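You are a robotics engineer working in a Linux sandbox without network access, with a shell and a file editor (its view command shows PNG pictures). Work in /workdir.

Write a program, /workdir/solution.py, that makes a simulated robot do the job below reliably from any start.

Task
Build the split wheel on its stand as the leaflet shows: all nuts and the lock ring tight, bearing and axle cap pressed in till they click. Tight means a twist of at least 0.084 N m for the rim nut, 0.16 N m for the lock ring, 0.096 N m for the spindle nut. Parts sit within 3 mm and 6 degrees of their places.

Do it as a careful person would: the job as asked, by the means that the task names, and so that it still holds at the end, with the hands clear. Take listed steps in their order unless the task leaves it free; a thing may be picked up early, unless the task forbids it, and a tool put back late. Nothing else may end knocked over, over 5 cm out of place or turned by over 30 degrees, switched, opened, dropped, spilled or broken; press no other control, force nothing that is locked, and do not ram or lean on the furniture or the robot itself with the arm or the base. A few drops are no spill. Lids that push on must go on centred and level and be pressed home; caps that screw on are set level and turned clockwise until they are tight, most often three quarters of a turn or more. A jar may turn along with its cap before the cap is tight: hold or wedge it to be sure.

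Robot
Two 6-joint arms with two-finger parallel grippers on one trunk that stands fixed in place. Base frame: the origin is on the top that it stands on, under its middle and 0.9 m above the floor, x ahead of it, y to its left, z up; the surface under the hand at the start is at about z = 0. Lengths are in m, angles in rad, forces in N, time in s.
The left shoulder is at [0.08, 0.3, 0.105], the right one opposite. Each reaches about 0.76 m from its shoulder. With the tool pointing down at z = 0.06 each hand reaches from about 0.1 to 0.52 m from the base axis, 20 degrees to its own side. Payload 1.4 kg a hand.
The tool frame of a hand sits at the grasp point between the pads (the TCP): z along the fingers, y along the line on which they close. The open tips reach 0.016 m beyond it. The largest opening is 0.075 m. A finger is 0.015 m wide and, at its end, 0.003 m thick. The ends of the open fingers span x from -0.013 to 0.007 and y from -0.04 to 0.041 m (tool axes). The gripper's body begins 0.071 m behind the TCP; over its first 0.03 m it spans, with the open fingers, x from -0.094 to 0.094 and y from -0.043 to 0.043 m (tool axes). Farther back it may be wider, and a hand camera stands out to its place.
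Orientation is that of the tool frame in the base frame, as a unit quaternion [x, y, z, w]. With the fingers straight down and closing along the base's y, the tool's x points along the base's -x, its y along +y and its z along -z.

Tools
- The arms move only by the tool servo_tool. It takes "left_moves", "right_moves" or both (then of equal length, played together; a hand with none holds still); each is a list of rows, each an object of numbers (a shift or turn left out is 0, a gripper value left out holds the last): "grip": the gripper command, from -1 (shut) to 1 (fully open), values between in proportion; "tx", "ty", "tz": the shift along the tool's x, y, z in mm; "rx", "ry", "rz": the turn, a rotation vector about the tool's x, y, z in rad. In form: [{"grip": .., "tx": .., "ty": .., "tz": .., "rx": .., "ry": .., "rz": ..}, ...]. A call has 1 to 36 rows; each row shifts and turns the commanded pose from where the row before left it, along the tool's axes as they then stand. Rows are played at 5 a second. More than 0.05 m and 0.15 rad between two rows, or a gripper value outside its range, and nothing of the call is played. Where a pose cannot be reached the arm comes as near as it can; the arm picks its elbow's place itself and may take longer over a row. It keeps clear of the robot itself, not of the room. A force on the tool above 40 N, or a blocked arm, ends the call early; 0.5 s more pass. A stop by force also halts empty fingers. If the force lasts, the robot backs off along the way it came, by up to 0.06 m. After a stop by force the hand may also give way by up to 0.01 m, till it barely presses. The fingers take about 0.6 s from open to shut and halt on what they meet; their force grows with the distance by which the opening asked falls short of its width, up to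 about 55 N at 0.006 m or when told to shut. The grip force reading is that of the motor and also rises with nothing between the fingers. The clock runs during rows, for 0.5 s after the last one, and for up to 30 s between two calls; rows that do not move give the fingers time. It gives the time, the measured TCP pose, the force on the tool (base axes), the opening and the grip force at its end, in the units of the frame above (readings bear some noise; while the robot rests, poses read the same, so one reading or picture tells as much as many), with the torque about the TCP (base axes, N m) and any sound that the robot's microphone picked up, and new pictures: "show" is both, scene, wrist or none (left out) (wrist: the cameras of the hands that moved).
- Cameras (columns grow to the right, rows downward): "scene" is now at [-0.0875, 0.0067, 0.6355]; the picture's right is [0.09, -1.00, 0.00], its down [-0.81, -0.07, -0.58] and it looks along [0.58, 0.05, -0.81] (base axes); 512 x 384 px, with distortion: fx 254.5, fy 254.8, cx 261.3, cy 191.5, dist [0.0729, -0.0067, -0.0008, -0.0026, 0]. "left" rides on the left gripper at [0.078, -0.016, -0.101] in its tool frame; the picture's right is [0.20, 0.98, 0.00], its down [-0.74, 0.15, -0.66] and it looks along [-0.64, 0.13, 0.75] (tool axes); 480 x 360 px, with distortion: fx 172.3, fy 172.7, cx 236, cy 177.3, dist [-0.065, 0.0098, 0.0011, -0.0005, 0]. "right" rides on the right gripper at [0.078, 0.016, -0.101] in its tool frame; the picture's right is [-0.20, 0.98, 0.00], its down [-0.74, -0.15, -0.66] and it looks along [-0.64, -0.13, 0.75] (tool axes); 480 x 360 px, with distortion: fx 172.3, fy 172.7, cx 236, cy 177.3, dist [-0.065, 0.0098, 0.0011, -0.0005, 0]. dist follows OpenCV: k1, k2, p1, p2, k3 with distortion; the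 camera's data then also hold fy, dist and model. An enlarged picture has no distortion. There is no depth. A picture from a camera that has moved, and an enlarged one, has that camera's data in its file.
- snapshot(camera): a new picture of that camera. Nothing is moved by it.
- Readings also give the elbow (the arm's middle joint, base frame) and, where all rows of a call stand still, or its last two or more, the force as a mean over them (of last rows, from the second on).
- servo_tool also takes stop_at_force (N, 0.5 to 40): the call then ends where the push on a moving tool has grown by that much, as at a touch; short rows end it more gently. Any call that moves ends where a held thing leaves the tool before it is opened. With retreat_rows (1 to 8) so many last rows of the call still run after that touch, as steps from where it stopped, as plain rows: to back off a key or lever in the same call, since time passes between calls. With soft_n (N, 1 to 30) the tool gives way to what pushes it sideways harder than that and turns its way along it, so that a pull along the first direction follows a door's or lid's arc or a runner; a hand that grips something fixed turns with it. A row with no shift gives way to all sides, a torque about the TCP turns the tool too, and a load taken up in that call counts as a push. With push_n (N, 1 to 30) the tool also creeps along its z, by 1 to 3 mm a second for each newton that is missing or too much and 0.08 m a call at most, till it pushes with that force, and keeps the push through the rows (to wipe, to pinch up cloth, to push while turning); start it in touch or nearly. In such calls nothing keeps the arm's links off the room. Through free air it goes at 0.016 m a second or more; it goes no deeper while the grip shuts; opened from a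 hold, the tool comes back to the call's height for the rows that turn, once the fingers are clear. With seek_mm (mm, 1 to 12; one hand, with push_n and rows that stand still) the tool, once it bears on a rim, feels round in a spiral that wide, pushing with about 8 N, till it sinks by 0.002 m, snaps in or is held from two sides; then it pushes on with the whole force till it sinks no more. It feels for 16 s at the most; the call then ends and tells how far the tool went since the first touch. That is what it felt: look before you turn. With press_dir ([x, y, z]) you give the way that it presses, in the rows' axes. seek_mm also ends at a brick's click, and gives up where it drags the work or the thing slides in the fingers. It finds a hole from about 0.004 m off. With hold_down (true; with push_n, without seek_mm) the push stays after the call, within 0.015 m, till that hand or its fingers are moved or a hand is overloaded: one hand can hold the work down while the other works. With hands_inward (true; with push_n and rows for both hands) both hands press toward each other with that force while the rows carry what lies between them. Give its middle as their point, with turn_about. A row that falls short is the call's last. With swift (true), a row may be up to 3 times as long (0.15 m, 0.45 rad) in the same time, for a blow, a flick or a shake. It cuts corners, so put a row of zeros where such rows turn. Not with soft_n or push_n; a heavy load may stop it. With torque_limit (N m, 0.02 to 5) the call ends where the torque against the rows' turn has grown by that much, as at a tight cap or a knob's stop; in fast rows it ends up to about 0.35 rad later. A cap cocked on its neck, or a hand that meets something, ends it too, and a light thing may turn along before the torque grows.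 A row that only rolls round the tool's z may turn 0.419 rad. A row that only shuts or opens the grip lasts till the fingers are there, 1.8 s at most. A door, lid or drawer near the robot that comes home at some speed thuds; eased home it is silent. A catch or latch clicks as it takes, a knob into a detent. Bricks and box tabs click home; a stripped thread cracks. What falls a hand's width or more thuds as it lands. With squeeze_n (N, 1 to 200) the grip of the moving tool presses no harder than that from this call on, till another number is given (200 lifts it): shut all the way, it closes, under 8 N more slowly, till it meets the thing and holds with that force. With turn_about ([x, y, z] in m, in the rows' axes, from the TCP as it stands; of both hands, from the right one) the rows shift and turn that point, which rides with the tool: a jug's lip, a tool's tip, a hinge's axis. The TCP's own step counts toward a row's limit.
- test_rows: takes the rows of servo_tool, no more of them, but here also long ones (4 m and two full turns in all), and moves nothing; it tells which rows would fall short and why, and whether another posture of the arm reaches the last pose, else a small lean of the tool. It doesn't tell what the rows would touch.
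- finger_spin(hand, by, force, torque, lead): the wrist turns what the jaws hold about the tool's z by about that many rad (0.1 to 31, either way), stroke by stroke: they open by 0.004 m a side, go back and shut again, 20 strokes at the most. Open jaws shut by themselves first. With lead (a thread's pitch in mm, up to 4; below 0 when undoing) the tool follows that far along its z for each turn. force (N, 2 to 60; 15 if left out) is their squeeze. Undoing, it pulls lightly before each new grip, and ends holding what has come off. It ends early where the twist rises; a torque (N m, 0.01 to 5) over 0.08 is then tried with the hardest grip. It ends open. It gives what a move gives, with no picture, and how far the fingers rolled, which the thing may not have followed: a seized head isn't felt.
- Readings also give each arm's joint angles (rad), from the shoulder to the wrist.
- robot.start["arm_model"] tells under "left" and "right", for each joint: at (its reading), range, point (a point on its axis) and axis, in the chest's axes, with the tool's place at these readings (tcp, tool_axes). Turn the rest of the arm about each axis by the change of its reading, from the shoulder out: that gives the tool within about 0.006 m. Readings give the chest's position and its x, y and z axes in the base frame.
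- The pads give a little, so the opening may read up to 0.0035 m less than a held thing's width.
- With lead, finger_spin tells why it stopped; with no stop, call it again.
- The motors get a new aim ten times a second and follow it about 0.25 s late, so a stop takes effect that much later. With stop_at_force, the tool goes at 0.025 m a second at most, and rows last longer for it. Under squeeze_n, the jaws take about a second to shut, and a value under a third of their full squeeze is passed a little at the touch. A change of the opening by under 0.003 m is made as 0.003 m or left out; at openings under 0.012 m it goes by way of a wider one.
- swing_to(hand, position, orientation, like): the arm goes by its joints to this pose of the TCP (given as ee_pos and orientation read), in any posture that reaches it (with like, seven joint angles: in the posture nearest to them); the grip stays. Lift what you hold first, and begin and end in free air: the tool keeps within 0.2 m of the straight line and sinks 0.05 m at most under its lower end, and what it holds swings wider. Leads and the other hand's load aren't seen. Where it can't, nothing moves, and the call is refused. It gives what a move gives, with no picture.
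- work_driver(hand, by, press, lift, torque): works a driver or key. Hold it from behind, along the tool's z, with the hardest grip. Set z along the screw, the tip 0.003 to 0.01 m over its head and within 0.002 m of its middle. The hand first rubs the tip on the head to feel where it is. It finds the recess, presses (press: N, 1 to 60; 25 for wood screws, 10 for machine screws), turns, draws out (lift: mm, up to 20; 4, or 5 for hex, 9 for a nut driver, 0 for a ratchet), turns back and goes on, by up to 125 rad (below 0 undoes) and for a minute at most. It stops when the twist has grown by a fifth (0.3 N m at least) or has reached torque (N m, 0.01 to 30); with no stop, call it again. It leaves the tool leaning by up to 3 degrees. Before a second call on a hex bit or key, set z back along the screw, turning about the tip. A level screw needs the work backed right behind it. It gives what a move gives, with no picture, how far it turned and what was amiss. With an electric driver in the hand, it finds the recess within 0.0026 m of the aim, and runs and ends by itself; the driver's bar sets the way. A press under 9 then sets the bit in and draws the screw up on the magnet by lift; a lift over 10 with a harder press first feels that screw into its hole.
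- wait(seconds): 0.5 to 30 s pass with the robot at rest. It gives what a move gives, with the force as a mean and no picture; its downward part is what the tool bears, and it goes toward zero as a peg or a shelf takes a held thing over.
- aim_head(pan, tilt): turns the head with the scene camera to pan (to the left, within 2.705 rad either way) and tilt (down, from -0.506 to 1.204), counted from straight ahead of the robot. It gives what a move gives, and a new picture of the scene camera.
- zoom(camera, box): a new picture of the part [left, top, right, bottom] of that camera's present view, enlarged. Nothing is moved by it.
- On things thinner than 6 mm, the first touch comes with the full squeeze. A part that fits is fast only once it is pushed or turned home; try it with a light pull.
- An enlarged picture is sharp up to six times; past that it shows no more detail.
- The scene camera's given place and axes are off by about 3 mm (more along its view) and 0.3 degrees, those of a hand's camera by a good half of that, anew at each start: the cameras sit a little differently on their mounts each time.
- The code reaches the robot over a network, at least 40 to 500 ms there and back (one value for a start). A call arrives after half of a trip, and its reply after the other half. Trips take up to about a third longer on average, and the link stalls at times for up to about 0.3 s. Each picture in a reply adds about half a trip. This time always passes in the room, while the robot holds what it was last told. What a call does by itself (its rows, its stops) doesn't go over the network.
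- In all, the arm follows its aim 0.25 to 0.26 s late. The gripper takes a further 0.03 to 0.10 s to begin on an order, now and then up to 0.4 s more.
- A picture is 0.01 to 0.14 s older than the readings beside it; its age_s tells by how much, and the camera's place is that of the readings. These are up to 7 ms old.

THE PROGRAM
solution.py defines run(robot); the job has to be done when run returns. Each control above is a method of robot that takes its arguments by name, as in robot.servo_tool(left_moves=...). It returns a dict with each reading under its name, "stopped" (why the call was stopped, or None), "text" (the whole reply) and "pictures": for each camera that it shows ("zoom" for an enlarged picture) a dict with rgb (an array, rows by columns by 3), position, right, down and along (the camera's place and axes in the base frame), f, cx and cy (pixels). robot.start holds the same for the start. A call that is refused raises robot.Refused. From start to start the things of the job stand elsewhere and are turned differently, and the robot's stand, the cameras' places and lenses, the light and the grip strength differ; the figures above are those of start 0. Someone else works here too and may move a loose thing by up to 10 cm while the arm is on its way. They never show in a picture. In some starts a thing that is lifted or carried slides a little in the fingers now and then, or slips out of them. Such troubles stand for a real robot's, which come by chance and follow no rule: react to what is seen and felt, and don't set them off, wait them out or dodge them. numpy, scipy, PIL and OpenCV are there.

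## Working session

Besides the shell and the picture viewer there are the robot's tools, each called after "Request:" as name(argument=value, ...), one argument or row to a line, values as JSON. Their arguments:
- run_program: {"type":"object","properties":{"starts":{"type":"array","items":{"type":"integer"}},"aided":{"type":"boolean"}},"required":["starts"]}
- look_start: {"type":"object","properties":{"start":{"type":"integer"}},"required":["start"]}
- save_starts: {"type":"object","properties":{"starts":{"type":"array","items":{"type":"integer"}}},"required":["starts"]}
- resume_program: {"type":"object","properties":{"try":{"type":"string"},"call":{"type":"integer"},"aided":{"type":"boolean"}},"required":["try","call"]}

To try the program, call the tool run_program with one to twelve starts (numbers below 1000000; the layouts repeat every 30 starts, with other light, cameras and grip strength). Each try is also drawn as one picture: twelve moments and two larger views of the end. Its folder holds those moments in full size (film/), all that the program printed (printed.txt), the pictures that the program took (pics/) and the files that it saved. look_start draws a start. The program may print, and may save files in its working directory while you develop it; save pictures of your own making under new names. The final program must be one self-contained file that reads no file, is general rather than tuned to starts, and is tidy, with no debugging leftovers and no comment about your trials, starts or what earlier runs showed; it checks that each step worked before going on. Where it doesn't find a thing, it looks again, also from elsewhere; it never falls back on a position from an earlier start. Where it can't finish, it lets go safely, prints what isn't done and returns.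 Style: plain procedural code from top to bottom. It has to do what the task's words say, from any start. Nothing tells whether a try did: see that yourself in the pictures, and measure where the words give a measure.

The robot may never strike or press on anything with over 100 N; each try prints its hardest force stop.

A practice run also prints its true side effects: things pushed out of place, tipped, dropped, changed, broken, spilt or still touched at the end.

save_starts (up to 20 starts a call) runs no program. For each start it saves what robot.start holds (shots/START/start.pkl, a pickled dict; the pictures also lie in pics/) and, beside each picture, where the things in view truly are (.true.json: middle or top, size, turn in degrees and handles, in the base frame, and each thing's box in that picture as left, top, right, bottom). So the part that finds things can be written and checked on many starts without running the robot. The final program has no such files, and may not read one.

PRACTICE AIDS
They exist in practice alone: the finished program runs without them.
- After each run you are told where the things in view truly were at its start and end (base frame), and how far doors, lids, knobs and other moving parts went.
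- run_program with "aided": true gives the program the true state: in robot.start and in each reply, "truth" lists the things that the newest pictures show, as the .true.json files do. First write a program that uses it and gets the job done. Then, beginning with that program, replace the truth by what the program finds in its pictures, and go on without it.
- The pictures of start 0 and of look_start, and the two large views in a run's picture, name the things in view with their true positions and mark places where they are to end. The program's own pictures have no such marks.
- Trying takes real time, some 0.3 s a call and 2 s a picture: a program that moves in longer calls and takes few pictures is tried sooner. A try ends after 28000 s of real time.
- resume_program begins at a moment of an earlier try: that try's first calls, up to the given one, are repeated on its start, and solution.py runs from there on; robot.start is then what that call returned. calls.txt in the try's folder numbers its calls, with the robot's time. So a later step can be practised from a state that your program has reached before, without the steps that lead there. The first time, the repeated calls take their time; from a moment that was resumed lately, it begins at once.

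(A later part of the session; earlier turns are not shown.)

```bash
cd /workdir && cat src/f_survey.py && cat stress.py && cat mk.sh
```

```text
# ---------------------------------------------------------------- finding things

def overview(tiles, eye):
    """The tiles joined into one view, as if the scene camera looked straight down, at about 0.6 mm a pixel."""
    camera = pose(eye, (np.pi, 0, 0)) @ about_z(np.pi / 2)
    f, size = eye[2] / (0.6 * MM), (1900, 900)
    centre = np.array([0.57 - eye[1], 0.62 - eye[0]]) / (0.6 * MM)
    total, weight = np.zeros((3,) + size[::-1], np.float32), np.full(size[::-1], 1e-9, np.float32)
    for tile in tiles:
        feather = np.float32(np.outer(*(np.hanning(n) for n in tile["rgb"].shape[:2]))) ** 2
        warp = (np.array([[f, 0, centre[0]], [0, f, centre[1]], [0, 0, 1]])
                @ (inverse(camera) @ camera_pose(tile))[:3, :3]
                @ inverse(np.array([[tile["f"], 0, tile["cx"]], [0, tile["f"], tile["cy"]], [0, 0, 1]])))
        share = cv2.warpPerspective(feather, warp, size)
        for plane, colour in zip(total, cv2.split(tile["rgb"])):
            plane += share * cv2.warpPerspective(colour, warp, size, None, cv2.INTER_CUBIC, cv2.BORDER_REPLICATE)
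        weight += share
    total = cv2.merge([cv2.convertScaleAbs(plane / weight) for plane in total])
    return view_of(dict(rgb=total, f=f, cx=centre[0], cy=centre[1]), camera)


def scene_view(world, pan):
    """Parks both hands and surveys all that they can reach."""
    for arm in world.arms:
        park(world, arm)
    lens = ask(world, "aim_head", pan=pan, tilt=1.0)["pictures"]["scene"]
    square = grid_of([-0.105, 0.105], [-0.105, 0.105])
    boxes = [zoom_box(lens, camera_pose(lens), middle + square, 86)
             for middle in grid_of([0.2, 0.4], np.linspace(-0.4, 0.4, 5))]
    tiles = [ask(world, "zoom", camera="scene", box=box)["pictures"]["zoom"] for box in boxes]
    view = overview(tiles, lens["position"])
    view.pose = world.scene_error @ view.pose
    view.viewer, view.gain = viewer_at(view.pose, spread()), world.scene_gain
    return view


def line_points(a, b):
    return np.linspace(a, b, 42)[1:-1], np.tile(unit(b - a), (40, 1))


def blueness_of(view):
    """The view with only the blue of the board left in it, which shadows don't change."""
    blueness = view.rgb[..., 2] / (view.rgb[..., 0] + np.float32(5))
    blueness = 900 * (np.clip(blueness / np.median(blueness[blueness > 0.5]), 1, 1.25) - 1)
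    blue = view_of(dict(rgb=np.uint8(blueness), f=view.f, cx=view.centre[0], cy=view.centre[1]), view.pose)
    blue.rgb, blue.tones = view.rgb, blue.tones[..., None]
    return blue


def find_board(world, view):
    """Finds the kit's board by its four sides, and corrects the view so that the board lies level on the table.

    Returns whether it was found.
    """
    corners = np.array([(1, 1, 1), (-1, 1, 1), (-1, -1, 1), (1, -1, 1)]) * BOARD_SIZE / 2
    board = fit_of("board", None, spread(6, 8, 0.3, 1))
    board.points, board.tangents = map(np.vstack, zip(*map(line_points, corners, np.roll(corners, 1, 0))))
    middles, best = grid_of(np.arange(0.18, 0.45, 0.004), np.arange(-0.18, 0.18, 0.004)), -1.0
    top, maps = BOARD_SIZE[2] * UP, blurred_edges(view, 3.5)
    shifts = np.float32(project(view, middles + top) - project(view, top[None]))
    for yaw in np.arange(-20, 20.1, 0.8) * DEG:
        board.pose = pose(top / 2, yaw * UP)
        pixels, normals = (np.float32(a[::2]).reshape(4, -1, 2) for a in edge_pixels(view, *edges_in_place([board])))
        scores = np.sqrt(edge_support(maps, pixels + shifts[:, None, None], normals)).sum(1)
        if scores.max() > best:
            best, board.expected = scores.max(), pose(middles[np.argmax(scores)]) @ board.pose
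    board.pose = board.expected
    refine(blueness_of(view), view.viewer, [board], (24, 18, 12, 8, 5, 3))
    refine(view, view.viewer, [board], (2, 2))
    if board.match < 0.4:
        return False
    world.board = Thing(pose=pose(np.r_[board.pose[:2, 3], top[2] / 2], heading(board.pose) * UP), size=BOARD_SIZE)
    correction = world.board.pose @ inverse(board.pose)
    view.pose = view.viewer.pose = correction @ view.pose
    world.scene_error = correction @ world.scene_error
    return True


def find_leaflet(world, view):
    """Boxes that the arms keep out of: the leaflet, which leans back behind the board, and the room beyond it."""
    foot = world.board.pose @ pose((BOARD_SIZE[0] / 2 + 5 * MM, 0, -BOARD_SIZE[2] / 2), (0, LEAFLET_LEAN, 0))
    sides = [line_points(np.array([0, y, 0.01]), np.array([0, y, 0.09])) for y in LEAFLET_SIZE[1] / np.array([-2, 2])]
    points, tangents = map(np.array, zip(*sides))
    places = grid_of([0.0], np.arange(-0.3, 0.3, 0.002))
    edges = edge_pixels(view, carried(foot, points + places[:, None, None]), tangents @ foot[:3, :3].T)
    scores = edge_support(blurred_edges(view, 3), *edges).min(1)
    middle, width = (places[np.argmax(scores)], LEAFLET_SIZE[1] + 0.02) if scores.max() > 0.15 else (0.0, 1.0)
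    return [Thing(pose=foot @ pose(middle + LEAFLET_SIZE[2] / 2 * UP), size=np.array([0.01, width, LEAFLET_SIZE[2]])),
            Thing(pose=foot @ pose((0.1, 0, 0.15)), size=np.array([0.1, 1.0, 0.4]))]


def colour_gain(world, view, otherwise):
    """The factors that give the board its known colour in this view, if enough of it shows.

    Whatever the light, the board is what most spots on it show: parts are less blue than that, or much more.
    """
    spots = (grid_of(*[np.linspace(-0.46, 0.46, n) for n in (15, 50)]) + UP / 2) * BOARD_SIZE
    spots = carried(world.board.pose, spots)
    spots = spots[in_view(view, spots)]
    spots = spots[~hidden(spots, view.viewer, solids_of(standing(world)))]
    samples = np.float32(view.rgb[pixel_index(project(view, spots), view.rgb.shape[:2])])
    if len(samples) < 40:
        return otherwise
    blueness = np.log((samples[:, 2] + 5) / (samples[:, 0] + 5))
    samples = samples[np.abs(blueness - np.sort(blueness)[int(0.6 * len(blueness))]) < 0.15]
    return np.float32(BOARD_COLOUR / (np.median(samples, 0) + 1))


def likeness(view, kind):
    """For each pixel, from 0 to 1, how like the part's colour it is. Out of the glare, that is deeper."""
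    own, strips = np.float32(SHAPES[kind]["colour"]) + 6, []
    own_tint = own / own.sum() - 1 / 3
    for tones in np.array_split(view.tones, 8):
        rgb = (tones ** 2 - 10) * view.gain + 6
        light = rgb @ np.ones(3, np.float32)
        tint = rgb / light[..., None] - 1 / 3
        depth = np.clip(tint @ own_tint / (own_tint @ own_tint), 1, 2.2)
        apart = (tint - depth[..., None] * own_tint) ** 2 @ np.ones(3, np.float32)
        strips.append(np.exp(-apart / (0.04 + 0.45 * length(own_tint)) ** 2) * (light < 2.2 * own.sum()))
    return np.vstack(strips)


def without_known(world, view, colour):
    """The likeness with the small parts that are known blotted out, so that none is taken for another."""
    for part in standing(world):
        corners = box_about(part.pose, radius_of(part.kind) + 1.5 * MM, height_of(part.kind))
        if part.state == "loose" and radius_of(part.kind) < 15 * MM and in_view(view, corners).any():
            cv2.fillConvexPoly(colour, cv2.convexHull(np.int32(project(view, corners))), 0)
    return colour


def floor_for(world, kind, points):
    """What the part would lie on at the points: a small one may also have fallen on the wheel."""
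    return floor_under(world, points) if radius_of(kind) < 30 * MM else np.full(len(points), BOARD_SIZE[2])


def off_board(world, points):
    """How far the points lie beside the board."""
    return length(np.maximum(np.abs(carried(inverse(world.board.pose), points)[:, :2]) - BOARD_SIZE[:2] / 2, 0))


def likely_spots(world, view, kind, colour):
    """Where the part's middle may be, going by its colour and by the circles of its upper side; the best first."""
    radius, body = radius_of(kind), body_points(kind, 16)
    step = np.clip(radius / 3, 2 * MM, 6 * MM)
    feet = grid_of(np.arange(0.08, 0.55, step), np.arange(-0.58, 0.58, step))
    on_top, beneath = (floor_for(world, kind, feet + z * UP)[:, None] for z in (1, 0))
    feet = np.vstack([feet + on_top * UP, (feet + beneath * UP)[(beneath < on_top)[:, 0]]])
    feet = feet[in_view(view, feet + body.mean(0)) & (off_board(world, feet) < 0.1)]
    scores = np.mean([colour[pixel_index(project(view, feet + point), colour.shape)] for point in body], 0)
    feet, scores, spots, least = feet[scores > 0.1], scores[scores > 0.1], [], 0.0
    if len(feet):
        points, tangents = outline(kind, 10 * UP, radius / 3)
        maps = blurred_edges(view, max(np.median(step * view.f / length(feet - view.pose[:3, 3])) / 2, 1.2))
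        support = np.concatenate([edge_support(maps, *edge_pixels(view, some[:, None] + points, tangents))
                                  for some in np.array_split(feet, len(feet) // 2000 + 1)])
        scores = np.sqrt(scores) * support * np.where(off_board(world, feet) > 0, 0.6, 1.0)
    while len(spots) < (4 if radius > 30 * MM else 20) and (scores > least).any():
        foot, score = feet[np.argmax(scores)], scores.max()
        scores[length(feet - foot) < radius] = 0
        behind_leaflet = box_distance(world.leaflet, np.linspace(foot, view.pose[:3, 3], 200)).min() < 0
        covered = behind_leaflet or hidden(foot + body, view.viewer, solids_of(standing(world))).all()
        if not covered and not all(is_taken(world, kind, pose(foot + rise * UP)) for rise in rises_for(kind)):
            spots.append(foot + height_of(kind) / 2 * UP)
            least = max(least, 0.3 * score)
    return spots


def is_taken(world, kind, T):
    """Whether a part in this pose would run into the parts that are known."""
    gaps = part_distance(standing(world), carried(T, body_points(kind, 60))[:, None])
    twin = any(part.kind == kind and length((part.pose - T)[:3, 3]) < radius_of(kind) for part in standing(world))
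    return twin or gaps.min() < -1.5 * MM or (gaps < 0).mean() > 0.3


def resting(world, view, kind, spot, turn, rise=0.0):
    """The pose in which the part, so turned and so far over the floor, has its middle in line with the spot."""
    eye, T = view.pose[:3, 3], pose(spot) @ turn @ pose(-height_of(kind) / 2 * UP)
    feet = carried(T, body_points(kind, 16)) * [1, 1, 0] + (spot[2] - height_of(kind) / 2) * UP
    floor = np.median(floor_for(world, kind, feet))
    lift = floor + rise - carried(T, surface_points(kind))[:, 2].min()
    return pose((eye - spot) * lift / (eye[2] - spot[2])) @ T


def tumbles(kind):
    """The turns in which a small part may lie after a fall."""
    if radius_of(kind) > 30 * MM or height_of(kind) < 6 * MM:
        return []
    sided = SHAPES[kind].get("sided", False)
    on_side = pose(turn=(0, np.pi / 2, 0)) @ about_z(30 * DEG)
    return [about_z(k * 30 * DEG) @ on_side for k in range(12 if sided else 6)] + [pose(turn=(0, np.pi, 0))] * sided


def try_pose(world, view, colour, kind, T, doubt):
    """Fits the part to the view from a guess, and gives the fit a score of up to 1."""
    fit, margin = fit_of(kind, T, doubt, free=True), 3 * np.sqrt(doubt[0, 0]) + 2 * MM
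    near = box_about(T @ pose(-margin * UP), 1.1 * radius_of(kind) + margin, height_of(kind) + 2 * margin)
    lay_on(cropped(view, near), view.viewer, [fit], standing(world))
    body = carried(fit.pose, body_points(kind, 60))
    shown = body[in_view(view, body)]
    fit.score = 0.0
    if fit.count >= 20 and fit.shown > 0.3 and len(shown) and not is_taken(world, kind, fit.pose):
        fit.score = fit.match * min(0.3 + 1.6 * colour[pixel_index(project(view, shown), colour.shape)].mean(), 1)
    return fit


def shoulder_for(kind):
    """How high the part's peg holds it."""
    return height_of(SHAPES[kind]["peg"]) - 3 * MM


def rises_for(kind):
    """How far over the floor the part may lie: on its peg's shoulder, on the floor itself, or on the peg's pin."""
    return [shoulder_for(kind), 0, shoulder_for(kind) + 3 * MM] if "peg" in SHAPES[kind] else [0]


def settle(world, view, colour, kind, T):
    """The pose of a part that was seen about T: on a peg if a pin shows in its hole. A new peg is noted."""
    peg_kind, middle = SHAPES[kind]["peg"], middle_of(kind, T)
    if floor_under(world, middle[None])[0] != BOARD_SIZE[2] or lean(T) > 2 * DEG:
        return T
    pin = pixel_index(project(view, middle + height_of(kind) / 2 * UP), colour.shape)
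    rise = shoulder_for(kind) * (likeness(view, peg_kind)[pin] > 0.4)
    T = try_pose(world, view, colour, kind, resting(world, view, kind, middle, np.eye(4), rise), spread(1)).pose
    if rise:
        world.parts.append(Thing(kind=peg_kind, pose=raised(T, -rise), state="fixed", doubt=spread(0.5, 0.1)))
    return T


def is_astray(world, part, T):
    """Whether the pose is an unlikely one: beside the board, or on the hub for a part that was never moved."""
    on_hub = floor_for(world, part.kind, middle_of(part.kind, T)[None])[0] > BOARD_SIZE[2]
    return off_board(world, T[None, :3, 3])[0] > 0 or (on_hub and part.pose is None)


def find_part(world, view, part, nests=()):
    """Searches the view for a lost part: in the poses given as nests, standing anywhere, fallen over or leaning.

    Returns whether it was found.
    """
    kind, turn, pegged = part.kind, period_of(part.kind) / DEG / 4, "peg" in SHAPES[part.kind]
    colour, size = without_known(world, view, likeness(view, kind)), max(radius_of(kind), height_of(kind)) / MM
    spots, upright = likely_spots(world, view, kind, colour), spread(np.clip(size / 8, 1.2, 3), 0.02, 0, turn)
    rises = rises_for(kind)[:2]
    guesses = [(T, spread(1, 1.5, 0, turn), 0) for T in nests]
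    guesses += [(resting(world, view, kind, spot, np.eye(4), rise), upright, 0) for spot in spots for rise in rises]
    guesses += [(T, spread(1.5, 3, 6, turn), 0.08) for T in nests]
    guesses += [(resting(world, view, kind, spot, tumble), spread(size / 4, 0.3, 0, 10), 0.1)
                for spot in spots[:4] for tumble in tumbles(kind)]
    guesses += [(resting(world, view, kind, spot, tumble, rise + 2 * MM), spread(size / 5, 2, 12, 10), 0.15)
                for spot in spots[:2] for tumble in [np.eye(4)] + tumbles(kind) for rise in rises]
    best, score = None, 0.55
    for T, doubt, handicap in guesses:
        if score < 0.8 - handicap:
            fit = try_pose(world, view, colour, kind, T, doubt)
            fit.score -= handicap + 0.1 * is_astray(world, part, fit.pose)
            fit.score -= 0.08 * sum(length((missed - fit.pose)[:3, 3]) < 5 * MM for missed in part.misses)
            best, score = (fit, fit.score) if fit.score > score else (best, score)
    if best and lean(best.pose) > 30 * DEG:
        fit = try_pose(world, view, colour, kind, best.pose, spread(size / 8, 2.5, 12, 5))
        best = fit if fit.score > best.score + 0.2 else best
    if best:
        part.pose = settle(world, view, colour, kind, best.pose) if pegged else best.pose
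        part.state, part.doubt = ("fixed", spread()) if part is world.hub else ("loose", spread(0.4, 0.1, 0, 1))
    return best is not None


def survey(world):
    """Maps the board, the leaflet and the kit, looking again while something is missing."""
    for pan in (0, 0.25, -0.25):
        view = scene_view(world, pan)
        if find_board(world, view):
            view.gain = world.scene_gain = colour_gain(world, view, world.scene_gain)
            world.leaflet, beyond = find_leaflet(world, view)
            world.boxes = [world.board, world.leaflet, beyond]
            missing = [part for part in world.parts if part.state == "lost"]
            if all([find_part(world, view, part) for part in missing]):
                return
    if world.hub.state == "lost":
        raise Setback("the kit's board with the hub is not in sight")
"""survey under synthetic light. usage: stress.py CASE... ; CASE = run_start:b/r:g/r:g (0 keeps)"""
from rs import *
def tiles_of(name):
    d='runs/'+name
    return pickle.load(open(d+'/s0013.pkl','rb'))[1] if os.path.exists(d+'/s0013.pkl') else surveys(d)[0]
def one(case):
    name,*want=case.split(':');tiles=tiles_of(name);t=time.time()
    if want:
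        w,v=prepared(tiles);now=BOARD_COLOUR/v.gain;br,gr,g=map(float,want);g=g or now[1]
        k=np.array([g/gr,g,g/gr*br])/now
        tiles=[dict(p,rgb=np.uint8(np.clip(p['rgb']*k,0,255))) for p in tiles]
    w,v=prepared(tiles)
    if w is None: return case+' NO BOARD'
    best={};tp=dv.try_pose
    def spy(world,view,colour,kind,T,doubt):
        fit=tp(world,view,colour,kind,T,doubt);D.append(fit.score);return fit
    dv.try_pose=spy;miss=[];low=[]
    for p in list(w.parts):
        D=[]
        if dv.find_part(w,v,p): low.append((max(D),p.kind))
        else: miss.append(p.kind)
    dv.try_pose=tp
    T=pose((.314,.054,.0045))@inverse(w.board.pose);e=[(0,'',0)]
    for p in w.parts:
        if p.state!='lost' and 'peg' not in p.kind: e.append((min(length((T@p.pose)[:3,3]-t[1:]) for t in TRUE if t[0]==p.kind)*1000,p.kind,lean(p.pose)/DEG))
    pegs=sum('peg' in p.kind for p in w.parts);c=BOARD_COLOUR/v.gain
    return '%-26s board b/r %.2f g %3.0f miss %s worst %.1f %s lean %.0f pegs %d leaflet %.0f/%.0f | %s %.0fs'%(case,c[2]/c[0],c[1],miss,*max(e)[:2],max(x[2] for x in e),pegs,(T@w.leaflet.pose)[1,3]*1000,w.leaflet.size[1]*1000,' '.join('%s %.2f'%(k,s) for s,k in sorted(low)[:2]),time.time()-t)
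if __name__=='__main__':
    for c in sys.argv[1:]: print(one(c),flush=True)
#!/bin/bash
# usage: mk.sh [files...]  -> solution.py = src/*.py + files
cd /workdir && cat src/*.py "$@" > solution.py && python3 -m py_compile solution.py && rm -rf __pycache__ && wc -l solution.py
```

```bash
cd /workdir && cat src/a_head.py src/b_vision.py
```

```text
"""Builds the split wheel on its stand, step by step as the leaflet shows.

The scene camera maps the kit. Each hand then calibrates itself against that map with its own
camera, and every grasp and fitting is aimed by matching models of the parts to a close picture.
Units are m and rad, except in the tables, which say what they use. A pose is a 4 x 4 matrix.
"""
from types import SimpleNamespace as Thing

import cv2
import numpy as np
from scipy.ndimage import map_coordinates
from scipy.spatial.transform import Rotation

MM = 0.001
DEG = np.pi / 180
UP = np.array([0.0, 0.0, 1.0])
TIP = 16 * MM
PINCH = np.array([0, 0, 13]) * MM
OPENING = 75 * MM
BOARD_SIZE = np.array([217.6, 778, 9]) * MM
BOARD_COLOUR = np.array([95, 122, 138])
LEAFLET_SIZE = np.array([4, 420, 307]) * MM
LEAFLET_LEAN = 12 * DEG


class Setback(Exception):
    """A step did not work out; the message says how."""


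TROUBLES = (Setback, ValueError, IndexError, cv2.error)  # the last three: a picture or a plan was of no use


# ---------------------------------------------------------------- the kit and the leaflet's steps

def ring(inner, outer, height, outer_bevel=0.0, inner_bevel=0.0):
    half = [(inner, inner_bevel), (inner + inner_bevel, 0), (outer - outer_bevel, 0), (outer, outer_bevel)]
    return list(dict.fromkeys(half + [(r, height - z) for r, z in half[::-1]]))


def peg(radius, height, pin):
    return [(0, 0), (radius, 0), (radius, height), (pin, height), (pin, height + 3), (0, height + 3)]


def bolt_circle(radius, count, first):
    angles = (first + np.arange(count) * 360 / count) * DEG
    return [(radius * np.cos(a), radius * np.sin(a)) for a in angles]


STUDS = bolt_circle(50, 4, 45)

# In mm and degrees. profile: the (radius, height) outline that is turned about the part's axis;
# marks: further circles (radius, height, x, y); corners: the radii of the corners of a polygon that
# stands for the outermost wall; period: the turn after which it looks the same; sided: it has an
# upper side; shiny: its walls mirror what it lies on, so only its marks show; peg: what it rests on
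# in the kit; colour: as seen beside a board of BOARD_COLOUR.
SHAPES = {
    "hub": dict(profile=[(0, 0), (25, 0), (25, 16.2), (68.8, 16.2), (68.8, 18.3), (61, 18.4), (61, 46),
                         (59.05, 50.4), (17, 50.4), (17, 93.6), (15.8, 95.2), (13.9, 95.2), (13.2, 88),
                         (9.3, 88), (9.3, 49), (5, 49), (5, 126.2), (4.4, 127.1), (0, 127.1)],
                period=90, sided=True, colour=(208, 217, 209)),
    "tyre": dict(profile=[(61.5, 2), (70, 0), (80, 0.5), (88.4, 4.8), (91.6, 12), (92, 18.5), (91.6, 25),
                          (88.4, 32.2), (80, 36.5), (70, 37), (61.5, 35)], colour=(58, 60, 55)),
    "outer rim": dict(profile=[(17.6, 0), (59, 0), (59, 6), (68.7, 6), (68.7, 9), (23, 9), (23, 19), (17.6, 19)],
                      marks=[(4.55, 9, x, y) for x, y in STUDS], period=90, sided=True, colour=(18, 92, 167)),
    "brake rotor": dict(profile=[(17.6, 0), (54.9, 0), (54.9, 2.7), (23.7, 2.7), (23.7, 9), (17.6, 9)],
                        marks=[(5.7, 2.7, x, y) for x, y in bolt_circle(32.9, 6, 45)],
                        period=60, sided=True, peg="rotor peg", colour=(174, 182, 174)),
    "disc spacer": dict(profile=ring(17.6, 22.5, 8.1, 0.6, 0.6), colour=(212, 91, 82)),
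    "axle spacer": dict(profile=ring(5.3, 9, 10, 0.4, 0.8), colour=(13, 95, 47)),
    "spacer tube": dict(profile=ring(5.7, 8, 38, 0.4, 0.6), colour=(95, 65, 16)),
    "axle cap": dict(profile=[(0, 0), (8, 0), (8.5, 0.5), (8.5, 10.9), (5.5, 14.1), (0, 14.1)],
                     sided=True, colour=(211, 178, 38)),
    "rim nut": dict(profile=ring(4.3, 6.5, 10), corners=[7.5] * 6, period=60, colour=(100, 100, 20)),
    "hub bearing": dict(profile=ring(5.2, 13, 8, 0.8, 0.5), marks=[(10.6, 8, 0, 0), (6.9, 8, 0, 0)],
                        colour=(185, 137, 93)),
    "lock ring": dict(profile=[(18.6, 0), (22.8, 0), (22.8, 9), (17.2, 9), (17.2, 1.8)],
                      corners=[24, 22.8] * 30, period=12, colour=(32, 38, 46)),
    "spindle nut": dict(profile=ring(5.3, 8.5, 9), corners=[9.8] * 6, period=60, colour=(190, 200, 193)),
    "wide washer": dict(profile=ring(5.3, 12.5, 3, 0.4, 0.8), marks=[(12.5, 2.6, 0, 0), (5.3, 2.3, 0, 0)],
                        shiny=True, peg="wide peg", colour=(154, 162, 160)),
    "rim washer": dict(profile=ring(4.3, 8.5, 2.1, 0.5, 0.5), marks=[(8.5, 1.6, 0, 0), (4.3, 1.6, 0, 0)],
                       shiny=True, peg="washer peg", colour=(144, 149, 144)),
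    "stud": dict(profile=[(0, 0), (3.9, 0), (3.9, 21.6), (3, 22.9), (0, 22.9)]),
    "rotor peg": dict(profile=peg(24, 10, 17), colour=(180, 182, 165)),
    "wide peg": dict(profile=peg(8, 9, 4.7), colour=(180, 182, 165)),
    "washer peg": dict(profile=peg(5.8, 9, 3.7), colour=(180, 182, 165)),
}

# Heights in mm over the hub's foot. seat: the part's foot on the finished wheel; gates: where the foot enters
# something tight on its way down; rest: how far over its seat the part lies till it is screwed or pressed home;
# drop: how far over its seat it is let go, where the fingers can't follow it; studs: one goes on each stud;
# pitch and twist (N m): its thread and how hard it is tightened; press: the fingers' opening for pressing it.
STEPS = [
    dict(kind="tyre", seat=18.4, gates=[50.4], drop=13),
    dict(kind="outer rim", seat=50, gates=[95.2, 73.3]),
    dict(kind="rim washer", seat=59, gates=[73.3], drop=5.5, studs=True),
    dict(kind="rim nut", seat=61, gates=[73.3], rest=7.4, studs=True, pitch=1.25, twist=0.26),
    dict(kind="disc spacer", seat=69, gates=[95.2]),
    dict(kind="brake rotor", seat=77, gates=[95.2]),
    dict(kind="lock ring", seat=86, gates=[95.2], rest=3.6, pitch=1, twist=0.4),
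    dict(kind="spacer tube", seat=49.5, gates=[127], drop=18),
    dict(kind="hub bearing", seat=88, gates=[127], rest=2, drop=6, press=16),
    dict(kind="axle spacer", seat=96, gates=[127]),
    dict(kind="wide washer", seat=106, gates=[127]),
    dict(kind="spindle nut", seat=109, gates=[127], rest=7.8, pitch=1.25, twist=0.28),
    dict(kind="axle cap", seat=118, gates=[127], rest=2, press=0),
]

# In mm. tips: how far over the part's foot the fingertips grip; across: its width there;
# aside: the grip's distance from the part's axis; squeeze (N): a limit for what a hard grip might spoil.
GRASPS = {
    "tyre": dict(tips=20, across=30.5, aside=76.7),
    "outer rim": dict(tips=10, across=46),
    "rim washer": dict(tips=-2.5, across=17),
    "rim nut": dict(tips=1.5, across=13),
    "disc spacer": dict(tips=1.2, across=44.6),
    "brake rotor": dict(tips=3.7, across=47.4),
    "lock ring": dict(tips=1.5, across=47.5),
    "spacer tube": dict(tips=29, across=15.8),
    "hub bearing": dict(tips=2, across=25.6),
    "axle spacer": dict(tips=2, across=17.8),
    "wide washer": dict(tips=-2.5, across=25),
    "spindle nut": dict(tips=1.5, across=17),
    "axle cap": dict(tips=2.5, across=17, squeeze=30),
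}


# ---------------------------------------------------------------- poses

def pose(position=(0, 0, 0), turn=(0, 0, 0)):
    """A pose from a position and a rotation vector."""
    T = np.eye(4)
    T[:3, :3] = Rotation.from_rotvec(turn).as_matrix()
    T[:3, 3] = position
    return T


def nudged(T, step):
    """T shifted by step[:3] and turned about its own origin by step[3:], both in the outer axes."""
    out = pose(T[:3, 3] + step[:3], step[3:])
    out[:3, :3] = out[:3, :3] @ T[:3, :3]
    return out


def difference(A, B):
    """The step that nudges B into A."""
    turn = Rotation.from_matrix(A[..., :3, :3] @ np.swapaxes(B[..., :3, :3], -1, -2)).as_rotvec()
    return np.concatenate([A[..., :3, 3] - B[..., :3, 3], turn], -1)


def about_z(angle):
    return pose(turn=(0, 0, angle))


def raised(T, height):
    return pose(height * UP) @ T


def inverse(T):
    return np.linalg.inv(T)


def carried(T, points):
    return points @ np.swapaxes(T[..., :3, :3], -1, -2) + T[..., None, :3, 3]


def length(v):
    return np.linalg.norm(v, axis=-1)


def unit(v):
    return v / (length(v)[..., None] + 1e-12)


def heading(T):
    """The turn about the vertical, read from the y axis, which stays level in parts and in the tool."""
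    return np.arctan2(-T[0, 1], T[1, 1])


def lean(T):
    return np.arccos(np.clip(T[2, 2], -1, 1))


def is_askew(T):
    """Whether a part neither stands nor lies flat."""
    return abs(wrapped(lean(T), np.pi / 2)) > 2 * DEG


def wrapped(angle, period=2 * np.pi):
    return (angle + period / 2) % period - period / 2


def spread(xy=0.0, z=0.0, tilt=0.0, yaw=0.0):
    """The covariance of a pose from its uncertainties in mm and degrees."""
    return np.diag(np.array([xy * MM, xy * MM, z * MM, tilt * DEG, tilt * DEG, yaw * DEG]) ** 2)


def grid_of(xs, ys):
    return np.stack(np.meshgrid(xs, ys, [0.0]), -1).reshape(-1, 3)


# ---------------------------------------------------------------- models of the parts and the fingers

def profile_of(kind):
    return np.array(SHAPES[kind]["profile"], float) * MM


def radius_of(kind):
    return profile_of(kind)[:, 0].max()


def height_of(kind):
    return profile_of(kind)[:, 1].max()


def period_of(kind):
    return SHAPES[kind].get("period", 0) * DEG


def has_flats(kind):
    return len(SHAPES[kind].get("corners", [])) == 6


def middle_of(kind, T):
    return T[:3, 3] + T[:3, 2] * height_of(kind) / 2


def flipped(kind, T):
    return T @ pose(height_of(kind) * UP, (0, np.pi, 0))


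def doubt_of(part, xy, z, tilt, yaw):
    """As spread, without a turn that would not show."""
    return spread(xy, z, tilt, yaw * (period_of(part.kind) > 0 or lean(part.pose) > 30 * DEG))


def section_of(kind):
    """The signed distance to the profile, on a grid of 0.25 mm that begins 20 mm under the foot."""
    shape = SHAPES[kind]
    if "section" not in shape:
        corners = np.array(shape["profile"], float) + [0, 20]
        filled = np.zeros((corners.max(0)[::-1] * 4 + 80).astype(int), np.uint8)
        cv2.fillPoly(filled, [np.rint(corners * 4).astype(np.int32)], 1)
        outside, inside = (cv2.distanceTransform(m, cv2.DIST_L2, 5) for m in (1 - filled, filled))
        shape["section"] = (outside - np.maximum(inside - 1, 0)) * MM / 4
    return shape["section"]


def distance_to(kind, points):
    """How far points in the part's own frame lie outside it."""
    section = section_of(kind)
    cells = np.rint(np.stack([points[..., 2] * 4000 + 80, length(points[..., :2]) * 4000], -1))
    inside = np.clip(cells, 0, np.array(section.shape) - 1).astype(int)
    return section[inside[..., 0], inside[..., 1]] + np.abs(cells - inside).max(-1) / 4000


def surface_points(kind):
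    count = int(np.clip(radius_of(kind) / MM * 0.8, 12, 60))
    return np.array([(x, y, z) for r, z in profile_of(kind) for x, y in bolt_circle(r, count, 0)])


def body_points(kind, count):
    """Points spread through the part's material."""
    shape = SHAPES[kind]
    if "body" not in shape:
        points = np.random.default_rng(0).uniform((-1, -1, 0), (1, 1, 1), (12000, 3))
        points *= [radius_of(kind), radius_of(kind), height_of(kind)]
        shape["body"] = points[distance_to(kind, points) < -0.4 * MM]
    return shape["body"][:count]


def box_about(T, radius, height):
    return carried(T, np.array([(x, y, z) for x, y in bolt_circle(radius, 8, 0) for z in (0, height)]))


def solids_of(parts):
    """The (kind, pose) pairs that make up the parts."""
    hubs = [part.pose for part in parts if part.kind == "hub"]
    studs = [("stud", hub @ pose(np.array([x, y, 50.4]) * MM)) for hub in hubs for x, y in STUDS]
    return [(part.kind, part.pose) for part in parts] + studs


def outline(kind, eye, spacing):
    """Points and tangents of the edges and silhouettes that face the eye, all in the part's frame."""
    shape, profile = SHAPES[kind], profile_of(kind)
    sides = np.roll(profile, -1, 0) - profile
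    normals = unit(np.c_[sides[:, 1], -sides[:, 0]])
    points, tangents = [], []

    def add_circle(radius, centre, faces=None):
        angles = np.linspace(0, 2 * np.pi, int(np.clip(2 * np.pi * radius / spacing, 16, 160)), endpoint=False)
        out = np.c_[np.cos(angles), np.sin(angles), 0 * angles]
        on = out * radius + centre
        keep = np.ones(len(on), bool)
        if faces is not None:
            a, b = (((eye - on) * (out * n[0] + UP * n[1])).sum(1) > 0 for n in faces)
            keep = (a != b) | (a & b & (faces[0] @ faces[1] < 0.5))
        points.append(on[keep])
        tangents.append(np.cross(UP, out)[keep])

    def add_line(a, b):
        count = int(np.clip(length(b - a) / spacing, 2, 20))
        points.append(np.linspace(a, b, count + 2)[1:-1])
        tangents.append(np.tile(unit(b - a), (count, 1)))

    for i, (r, z) in enumerate([] if "shiny" in shape else profile):
        before, after = normals[i - 1], normals[i]
        if r == 0 or before[0] * after[1] <= before[1] * after[0]:
            continue
        if "corners" in shape and r == profile[:, 0].max():
            radii = np.array(shape["corners"]) * MM
            corners = np.c_[radii[:, None] * bolt_circle(1, len(radii), 0), np.full(len(radii), z)]
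            ends = np.roll(corners, -1, 0)
            facing = ((eye - corners) * np.cross(ends - corners, UP)).sum(1) > 0
            for k in range(len(radii)):
                if facing[k] or (eye[2] - z) * (2 * (z > 0) - 1) > 0:
                    add_line(corners[k], ends[k])
                if z == 0 and facing[k] != facing[k - 1] and radii[k] == radii.max():
                    add_line(corners[k], corners[k] + UP * sides[i, 1])
            continue
        add_circle(r, UP * z, (before, after))
        if after[0] > 0.9999 and sides[i, 1] > 3 * MM and length(eye[:2]) > r:
            for side in (1, -1):
                angle = np.arctan2(eye[1], eye[0]) + side * np.arccos(r / length(eye[:2]))
                foot = np.array([r * np.cos(angle), r * np.sin(angle), z])
                add_line(foot, foot + UP * sides[i, 1])
    for r, z, x, y in shape.get("marks", []):
        add_circle(r * MM, np.array([x, y, z]) * MM)
    return np.vstack(points), np.vstack(tangents)


def finger_back(z):
    """The tool x of a finger's sloping edge at the tool z."""
    return np.interp(z, np.array([-60, -40, -20, 0, 16]) * MM, np.array([-94, -62, -41, -20, -5]) * MM)


def finger_thickness(z):
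    return np.interp(z, np.array([-60, -20, 16]) * MM, np.array([27, 10, 3]) * MM)


def finger_ends(width):
    return np.array([(x * MM, side * (width / 2 + 1.5 * MM), TIP) for x in (7, -5) for side in (1, -1)])


def hand_points(width):
    """Points on the fingers and the palm, in the tool frame."""
    points = [(x, y, -64 * MM) for x in np.arange(-94, 15, 9) * MM for y in np.arange(-45, 46, 9) * MM]
    for z in np.array([16, 12, 8, 3, -3, -10, -18, -26, -34, -42, -51, -60]) * MM:
        for x in np.linspace(finger_back(z), 7 * MM, int((7 * MM - finger_back(z)) / (7 * MM)) + 2):
            points += [(x, side * (width / 2 + t), z) for side in (1, -1) for t in (0, finger_thickness(z))]
    return np.array(points)


def in_fingers(points, width):
    """Which points of the tool frame lie in the fingers or the gripper's body, with a little to spare."""
    x, y, z = points[..., 0], np.abs(points[..., 1]) - width / 2, points[..., 2]
    return ((z < TIP + MM) & (x < 8 * MM) & (x > finger_back(z) - MM)
            & ((y > -0.5 * MM) | (z < -58 * MM)) & (y < finger_thickness(z) + 1.5 * MM))


def hidden(points, viewer, solids):
    """Which points the solids or the viewer's fingers hide from its camera."""
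    eye = (viewer.pose @ viewer.mount)[:3, 3]
    rays, reach = unit(eye - points), length(eye - points)
    out = np.zeros(len(points), bool)
    if viewer.width is not None:
        steps = np.arange(70, 160, 1.5) * MM
        along = carried(inverse(viewer.pose), eye - steps[:, None] * rays[:, None])
        out = (in_fingers(along, viewer.width) & (steps < reach[:, None] + MM)).any(1)
    for kind, T in solids:
        size = np.hypot(radius_of(kind), height_of(kind) / 2)
        start, way = carried(inverse(T), points), rays @ T[:3, :3]
        to_middle = UP * height_of(kind) / 2 - start
        nearest = np.clip((to_middle * way).sum(1), 0, reach)
        near = ~out & (length(to_middle - nearest[:, None] * way) < size)
        if near.any():
            steps = np.cumsum(np.minimum(0.3 * 1.15 ** np.arange(100), 2.5)) * MM
            lengths = np.maximum(nearest[near] - size, 0)[:, None] + steps[steps < 2 * size]
            out[near] = (distance_to(kind, start[near, None] + lengths[..., None] * way[near, None]) < -0.2 * MM).any(1)
    return out


# ---------------------------------------------------------------- pictures

def camera_pose(picture):
    T = pose(picture["position"])
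    T[:3, :3] = Rotation.from_matrix(np.c_[picture["right"], picture["down"], picture["along"]]).as_matrix()
    return T


def view_of(picture, camera):
    """A picture without distortion, ready for matching, as taken from the given camera pose."""
    tones = cv2.GaussianBlur(picture["rgb"].astype(np.float32), (0, 0), 0.8)
    tones += 10
    return Thing(pose=camera, f=picture["f"], centre=np.array([picture["cx"], picture["cy"]]), rgb=picture["rgb"],
                 tones=np.sqrt(tones, out=tones), edges=None)


def project(view, points):
    seen = carried(inverse(view.pose), points)
    return view.centre + view.f * seen[..., :2] / np.maximum(seen[..., 2:], 1e-3)


def in_view(view, points, margin=4):
    pixels = project(view, points)
    return ((pixels > margin) & (pixels < np.array(view.rgb.shape[1::-1]) - 1 - margin)).all(-1)


def cropped(view, points):
    """The part of the view that holds the points."""
    pixels, size = project(view, points), np.array(view.rgb.shape[1::-1])
    low = np.clip(pixels.min(0) - 8, 0, size - 16).astype(int)
    high = np.clip(pixels.max(0) + 8, low + 16, size).astype(int)
    window = np.s_[low[1]:high[1], low[0]:high[0]]
    return Thing(pose=view.pose, f=view.f, centre=view.centre - low, rgb=view.rgb[window], tones=view.tones[window],
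                 edges=edges_of(view)[(slice(None),) + window])


def zoom_box(lens, camera, points, least):
    """The box of the plain picture that holds the points, at least so many pixels wide."""
    seen = carried(inverse(camera), points)
    xy = np.clip(seen[:, :2] / np.maximum(seen[:, 2:], 1e-3), -1.6, 1.6)
    r2 = (xy ** 2).sum(1, keepdims=True)
    pixels = [lens["cx"], lens["cy"]] + lens["f"] * xy * (1 + lens["dist"][0] * r2 + lens["dist"][1] * r2 ** 2)
    size = np.array(lens["rgb"].shape[1::-1])
    low, high = np.clip(pixels.min(0), 0, size), np.clip(pixels.max(0), 0, size)
    half = size * np.clip(((high - low) / size).max(), least / size[0], 0.8) / 2
    middle = np.clip((low + high) / 2, half, size - half)
    return [int(v) for v in np.r_[middle - half, middle + half]]


def pixel_index(pixels, shape):
    return tuple(np.clip(pixels[..., k] + 0.5, 0, shape[-1 - k] - 1).astype(int) for k in (1, 0))


def edge_maps(tones):
    gx, gy = cv2.Sobel(tones, -1, 1, 0) / 8, cv2.Sobel(tones, -1, 0, 1) / 8
    xx, xy, yy = (np.einsum("vuc,vuc->vu", a, b) for a, b in ((gx, gx), (gx, gy), (gy, gy)))
    strength, direction = np.sqrt(xx + yy), np.arctan2(2 * xy, xx - yy)
    crest = np.clip(2.5 * (strength / (cv2.GaussianBlur(strength, (0, 0), 2.5) + 0.01) - 0.8), 0, 1)
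    weight = 255 * crest * (xx + yy) / (xx + yy + 0.2 ** 2)
    return np.array([np.uint8(weight * np.exp(4 * (np.cos(direction - k * np.pi / 4) - 1)) + 0.5) for k in range(8)])


def edges_of(view):
    """Edge strength from 0 to 255 for each of eight directions; worked out in strips, to spare memory."""
    if view.edges is None:
        strips = []
        for left in range(0, view.rgb.shape[1], 480):
            overlap = min(left, 12)
            strips.append(edge_maps(view.tones[:, left - overlap:left + 492])[..., overlap:overlap + 480])
        view.edges = np.concatenate(strips, 2)
    return view.edges


def blurred_edges(view, blur):
    return np.array([cv2.GaussianBlur(m, (0, 0), blur) for m in edges_of(view)])


def edge_pixels(view, points, tangents):
    """The pixels of points on edges, and the edges' normals there."""
    pixels = project(view, points)
    along = unit(project(view, points + 0.1 * MM * tangents) - pixels)
    return pixels, along[..., ::-1] * [1, -1]


def direction_bins(normals):
    return np.rint(np.arctan2(normals[..., 1], normals[..., 0]) / (np.pi / 8)).astype(int) % 8


def edge_support(maps, pixels, normals):
    """The mean edge strength, from 0 to 1, under rows of pixels, each in its direction."""
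    return maps[(direction_bins(normals),) + pixel_index(pixels, maps.shape)].mean(-1) / 255


def nearest_edges(view, pixels, normals, reach):
    """How far along each normal the picture's edge lies, and whether there is one."""
    steps = np.arange(-reach - 1, reach + 1.1, 0.5)
    line = pixels[:, None] + steps[:, None] * normals[:, None]
    tones = np.stack([map_coordinates(view.tones[..., c], [line[..., 1], line[..., 0]], order=1, mode="nearest")
                      for c in range(view.tones.shape[2])], -1)
    slope = length(tones[:, 2:] - tones[:, :-2])
    peaks = (slope[:, 1:-1] >= slope[:, :-2]) & (slope[:, 1:-1] > slope[:, 2:])
    best = np.argmax(peaks * slope[:, 1:-1] * np.exp(-(steps[2:-2] / reach) ** 2), 1) + 1
    a, b, c = (slope[np.arange(len(best)), best + k] for k in (-1, 0, 1))
    return steps[best + 1] + 0.25 * (a - c) / np.minimum(a - 2 * b + c, -1e-6), peaks.any(1) & (b > 0.12)


# ---------------------------------------------------------------- laying models on a picture

def fit_of(kind, T, doubt, free=False):
    """A pose to be fitted, with the covariance of what is expected. A free one is searched for by itself."""
    return Thing(kind=kind, pose=T, expected=T, doubt=doubt, left=doubt, free=free, match=0.0)


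def viewer_at(T, doubt, arm=None):
    """The fit of what carries the camera: an arm's tool, with its fingers and load, or the camera alone."""
    viewer = fit_of(None, T, doubt)
    viewer.mount, viewer.width = (arm.mount, arm.width) if arm else (np.eye(4), None)
    viewer.load = [(arm.held.kind, arm.grip)] if arm and arm.held else []
    return viewer


def trace_edges(view, viewer, fits, others):
    """Gives each fit the points and tangents, in its own frame, of those of its edges that the view shows."""
    view.pose = viewer.pose @ viewer.mount
    eye = view.pose[:3, 3]
    solids = solids_of(fits + others) + [(kind, viewer.pose @ grip) for kind, grip in viewer.load]
    for fit in fits:
        points, tangents = [], []
        for kind, T in solids_of([fit]):
            on, along = outline(kind, carried(inverse(T), eye[None])[0], 4 * length(T[:3, 3] - eye) / view.f)
            points.append(carried(T, on))
            tangents.append(along @ T[:3, :3].T)
        points, tangents = np.vstack(points), np.vstack(tangents)
        keep = in_view(view, points)
        if keep.any():
            keep[keep] = ~hidden(points[keep], viewer, solids)
        fit.points, fit.tangents = carried(inverse(fit.pose), points[keep]), tangents[keep] @ fit.pose[:3, :3]
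        fit.count, fit.shown = keep.sum(), keep.mean()


def edges_in_place(fits):
    return (np.vstack([np.zeros((0, 3))] + [carried(fit.pose, fit.points) for fit in fits]),
            np.vstack([np.zeros((0, 3))] + [fit.tangents @ fit.pose[:3, :3].T for fit in fits]))


def pixel_motion(view, points, centre):
    """How the pixels of the points move with a step about the centre: an array of n x 2 x 6."""
    seen = carried(inverse(view.pose), points)
    axes = view.pose[:3, :3].T
    shift = view.f / seen[:, 2, None, None] * (axes[:2] - (seen[:, :2] / seen[:, 2:])[..., None] * axes[2])
    return np.concatenate([shift, np.cross((points - centre)[:, None], shift)], -1)


def root_of(covariance):
    values, vectors = np.linalg.eigh(covariance)
    return vectors[:, values > 1e-12] * np.sqrt(values[values > 1e-12])


def search_step(view, fits, moved):
    """The step of the moved fit that best lays the fits' edges on the picture, by a random search that narrows."""
    points, tangents = edges_in_place(fits)
    root, rng = root_of(moved.doubt), np.random.default_rng(len(points))
    if len(points) < 12 or root.size == 0:
        return np.zeros(6)
    chosen = rng.permutation(len(points))[:350]
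    pixels, normals = edge_pixels(view, points[chosen], tangents[chosen])
    motion = np.float32(pixel_motion(view, points[chosen], moved.pose[:3, 3]) @ root)
    effect = np.einsum("nai,naj->ij", motion, motion) / len(motion)
    mean, scatter, bins = np.zeros(len(effect)), np.eye(len(effect)), direction_bins(normals)
    for attempt in range(16):
        blur = np.sqrt(np.trace(effect @ scatter))
        if blur < 0.8:
            break
        shrink = int(np.clip(blur / 6, 1, min(view.rgb.shape[:2]) / 8))
        maps = [cv2.resize(m, None, fx=1 / shrink, fy=1 / shrink, interpolation=cv2.INTER_AREA) for m in edges_of(view)]
        maps = np.array([cv2.GaussianBlur(np.float32(m), (0, 0), max(0.2 * blur / shrink, 0.6)) for m in maps])
        tries = np.float32(rng.multivariate_normal(mean, scatter, 1200 if attempt else 5000))
        u, v = (np.clip((pixels[:, k] + 0.5 + tries @ motion[:, k].T) / shrink, 0, maps.shape[2 - k] - 1).astype(int)
                for k in (0, 1))
        score = np.log(maps[bins, v, u].mean(1) + 0.025) - 0.006 * (tries ** 2).sum(1)
        elite = tries[np.argsort(-score)[:45]]
        mean, scatter = elite.mean(0), 0.2 * scatter + 0.9 * np.atleast_2d(np.cov(elite.T))
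    return root @ mean


def search_turn(view, fit):
    """The turn about the fit's own axis that best lays its holes, studs and corners on the picture."""
    doubt = np.sqrt(fit.pose[:3, 2] @ fit.doubt[3:, 3:] @ fit.pose[:3, 2])
    telling = np.abs((unit(np.cross(UP, fit.points)) * fit.tangents).sum(1)) < 0.999
    if telling.sum() < 8 or doubt < 1.2 * DEG:
        return 0.0
    angles = np.linspace(-1, 1, 91) * min(3 * doubt, period_of(fit.kind) / 2)
    turned = np.array([fit.pose @ about_z(angle) for angle in angles])
    edges = edge_pixels(view, carried(turned, fit.points[telling]),
                        fit.tangents[telling] @ np.swapaxes(turned[:, :3, :3], 1, 2))
    return angles[np.argmax(edge_support(blurred_edges(view, 1.2), *edges) * np.exp(-0.02 * (angles / doubt) ** 2))]


def refine(view, viewer, fits, reaches):
    """Draws the viewer and the fits to the nearest edges, looking so many pixels far in each round.

    Leaves in each its pose and remaining covariance, and in each fit the share of its edges that matched.
    """
    fits = [fit for fit in fits if len(fit.points)]
    movers = [viewer] + fits
    roots = [root_of(m.doubt) for m in movers]
    ends = np.cumsum([0] + [root.shape[1] for root in roots])
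    columns = [slice(a, b) for a, b in zip(ends, ends[1:])]
    owner = np.repeat(np.arange(1, len(movers)), [len(fit.points) for fit in fits])
    for reach in reaches if fits else ():
        points, tangents = edges_in_place(fits)
        pixels, normals = edge_pixels(view, points, tangents)
        offsets, found = nearest_edges(view, pixels, normals, reach)
        found &= in_view(view, points, 2)
        rows, pull = np.zeros((len(points), ends[-1])), np.zeros(ends[-1])
        for k, (m, root, column) in enumerate(zip(movers, roots, columns)):
            own, sign = (owner > 0, -1) if m is viewer else (owner == k, 1)
            motion = pixel_motion(view, points[own], m.pose[:3, 3])
            rows[own, column] = sign * np.einsum("na,nai->ni", normals[own], motion) @ root
            pull[column] = np.linalg.lstsq(root, difference(m.expected, m.pose), rcond=None)[0]
        change = np.zeros(ends[-1])
        for scale in reach / np.array([1.5, 2.5, 3.0]):
            weights = found / (1 + ((offsets - rows @ change) / scale) ** 2) ** 2 / 1.5 ** 2
            remaining = np.linalg.inv(rows.T @ (rows * weights[:, None]) + np.eye(ends[-1]))
            change = remaining @ (rows.T @ (weights * offsets) + pull)
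        for m, root, column in zip(movers, roots, columns):
            m.pose, m.left = nudged(m.pose, root @ change[column]), root @ remaining[column, column] @ root.T
        matched = found & (np.abs(offsets - rows @ change) < 1.0)
        for k, fit in enumerate(fits, 1):
            fit.match = matched[owner == k].mean()
        view.pose = viewer.pose @ viewer.mount


def lay_on(view, viewer, fits, others):
    """Fits the viewer and the fits to the view, coarsely and then finely. The others only hide things."""
    trace_edges(view, viewer, fits, others)
    free, landmarks = [fit for fit in fits if fit.free], [fit for fit in fits if not fit.free]
    enough = sum(fit.count for fit in landmarks) > 150
    viewer.pose = nudged(viewer.pose, -search_step(view, landmarks if enough else fits, viewer))
    view.pose = viewer.pose @ viewer.mount
    for fit in free:
        fit.pose = nudged(fit.pose, search_step(view, [fit], fit))
    trace_edges(view, viewer, fits, others)
    refine(view, viewer, fits, (4, 3))
    for fit in free:
        fit.pose = fit.pose @ about_z(search_turn(view, fit))
    trace_edges(view, viewer, fits, others)
    refine(view, viewer, fits, (2.5, 2, 2))
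```

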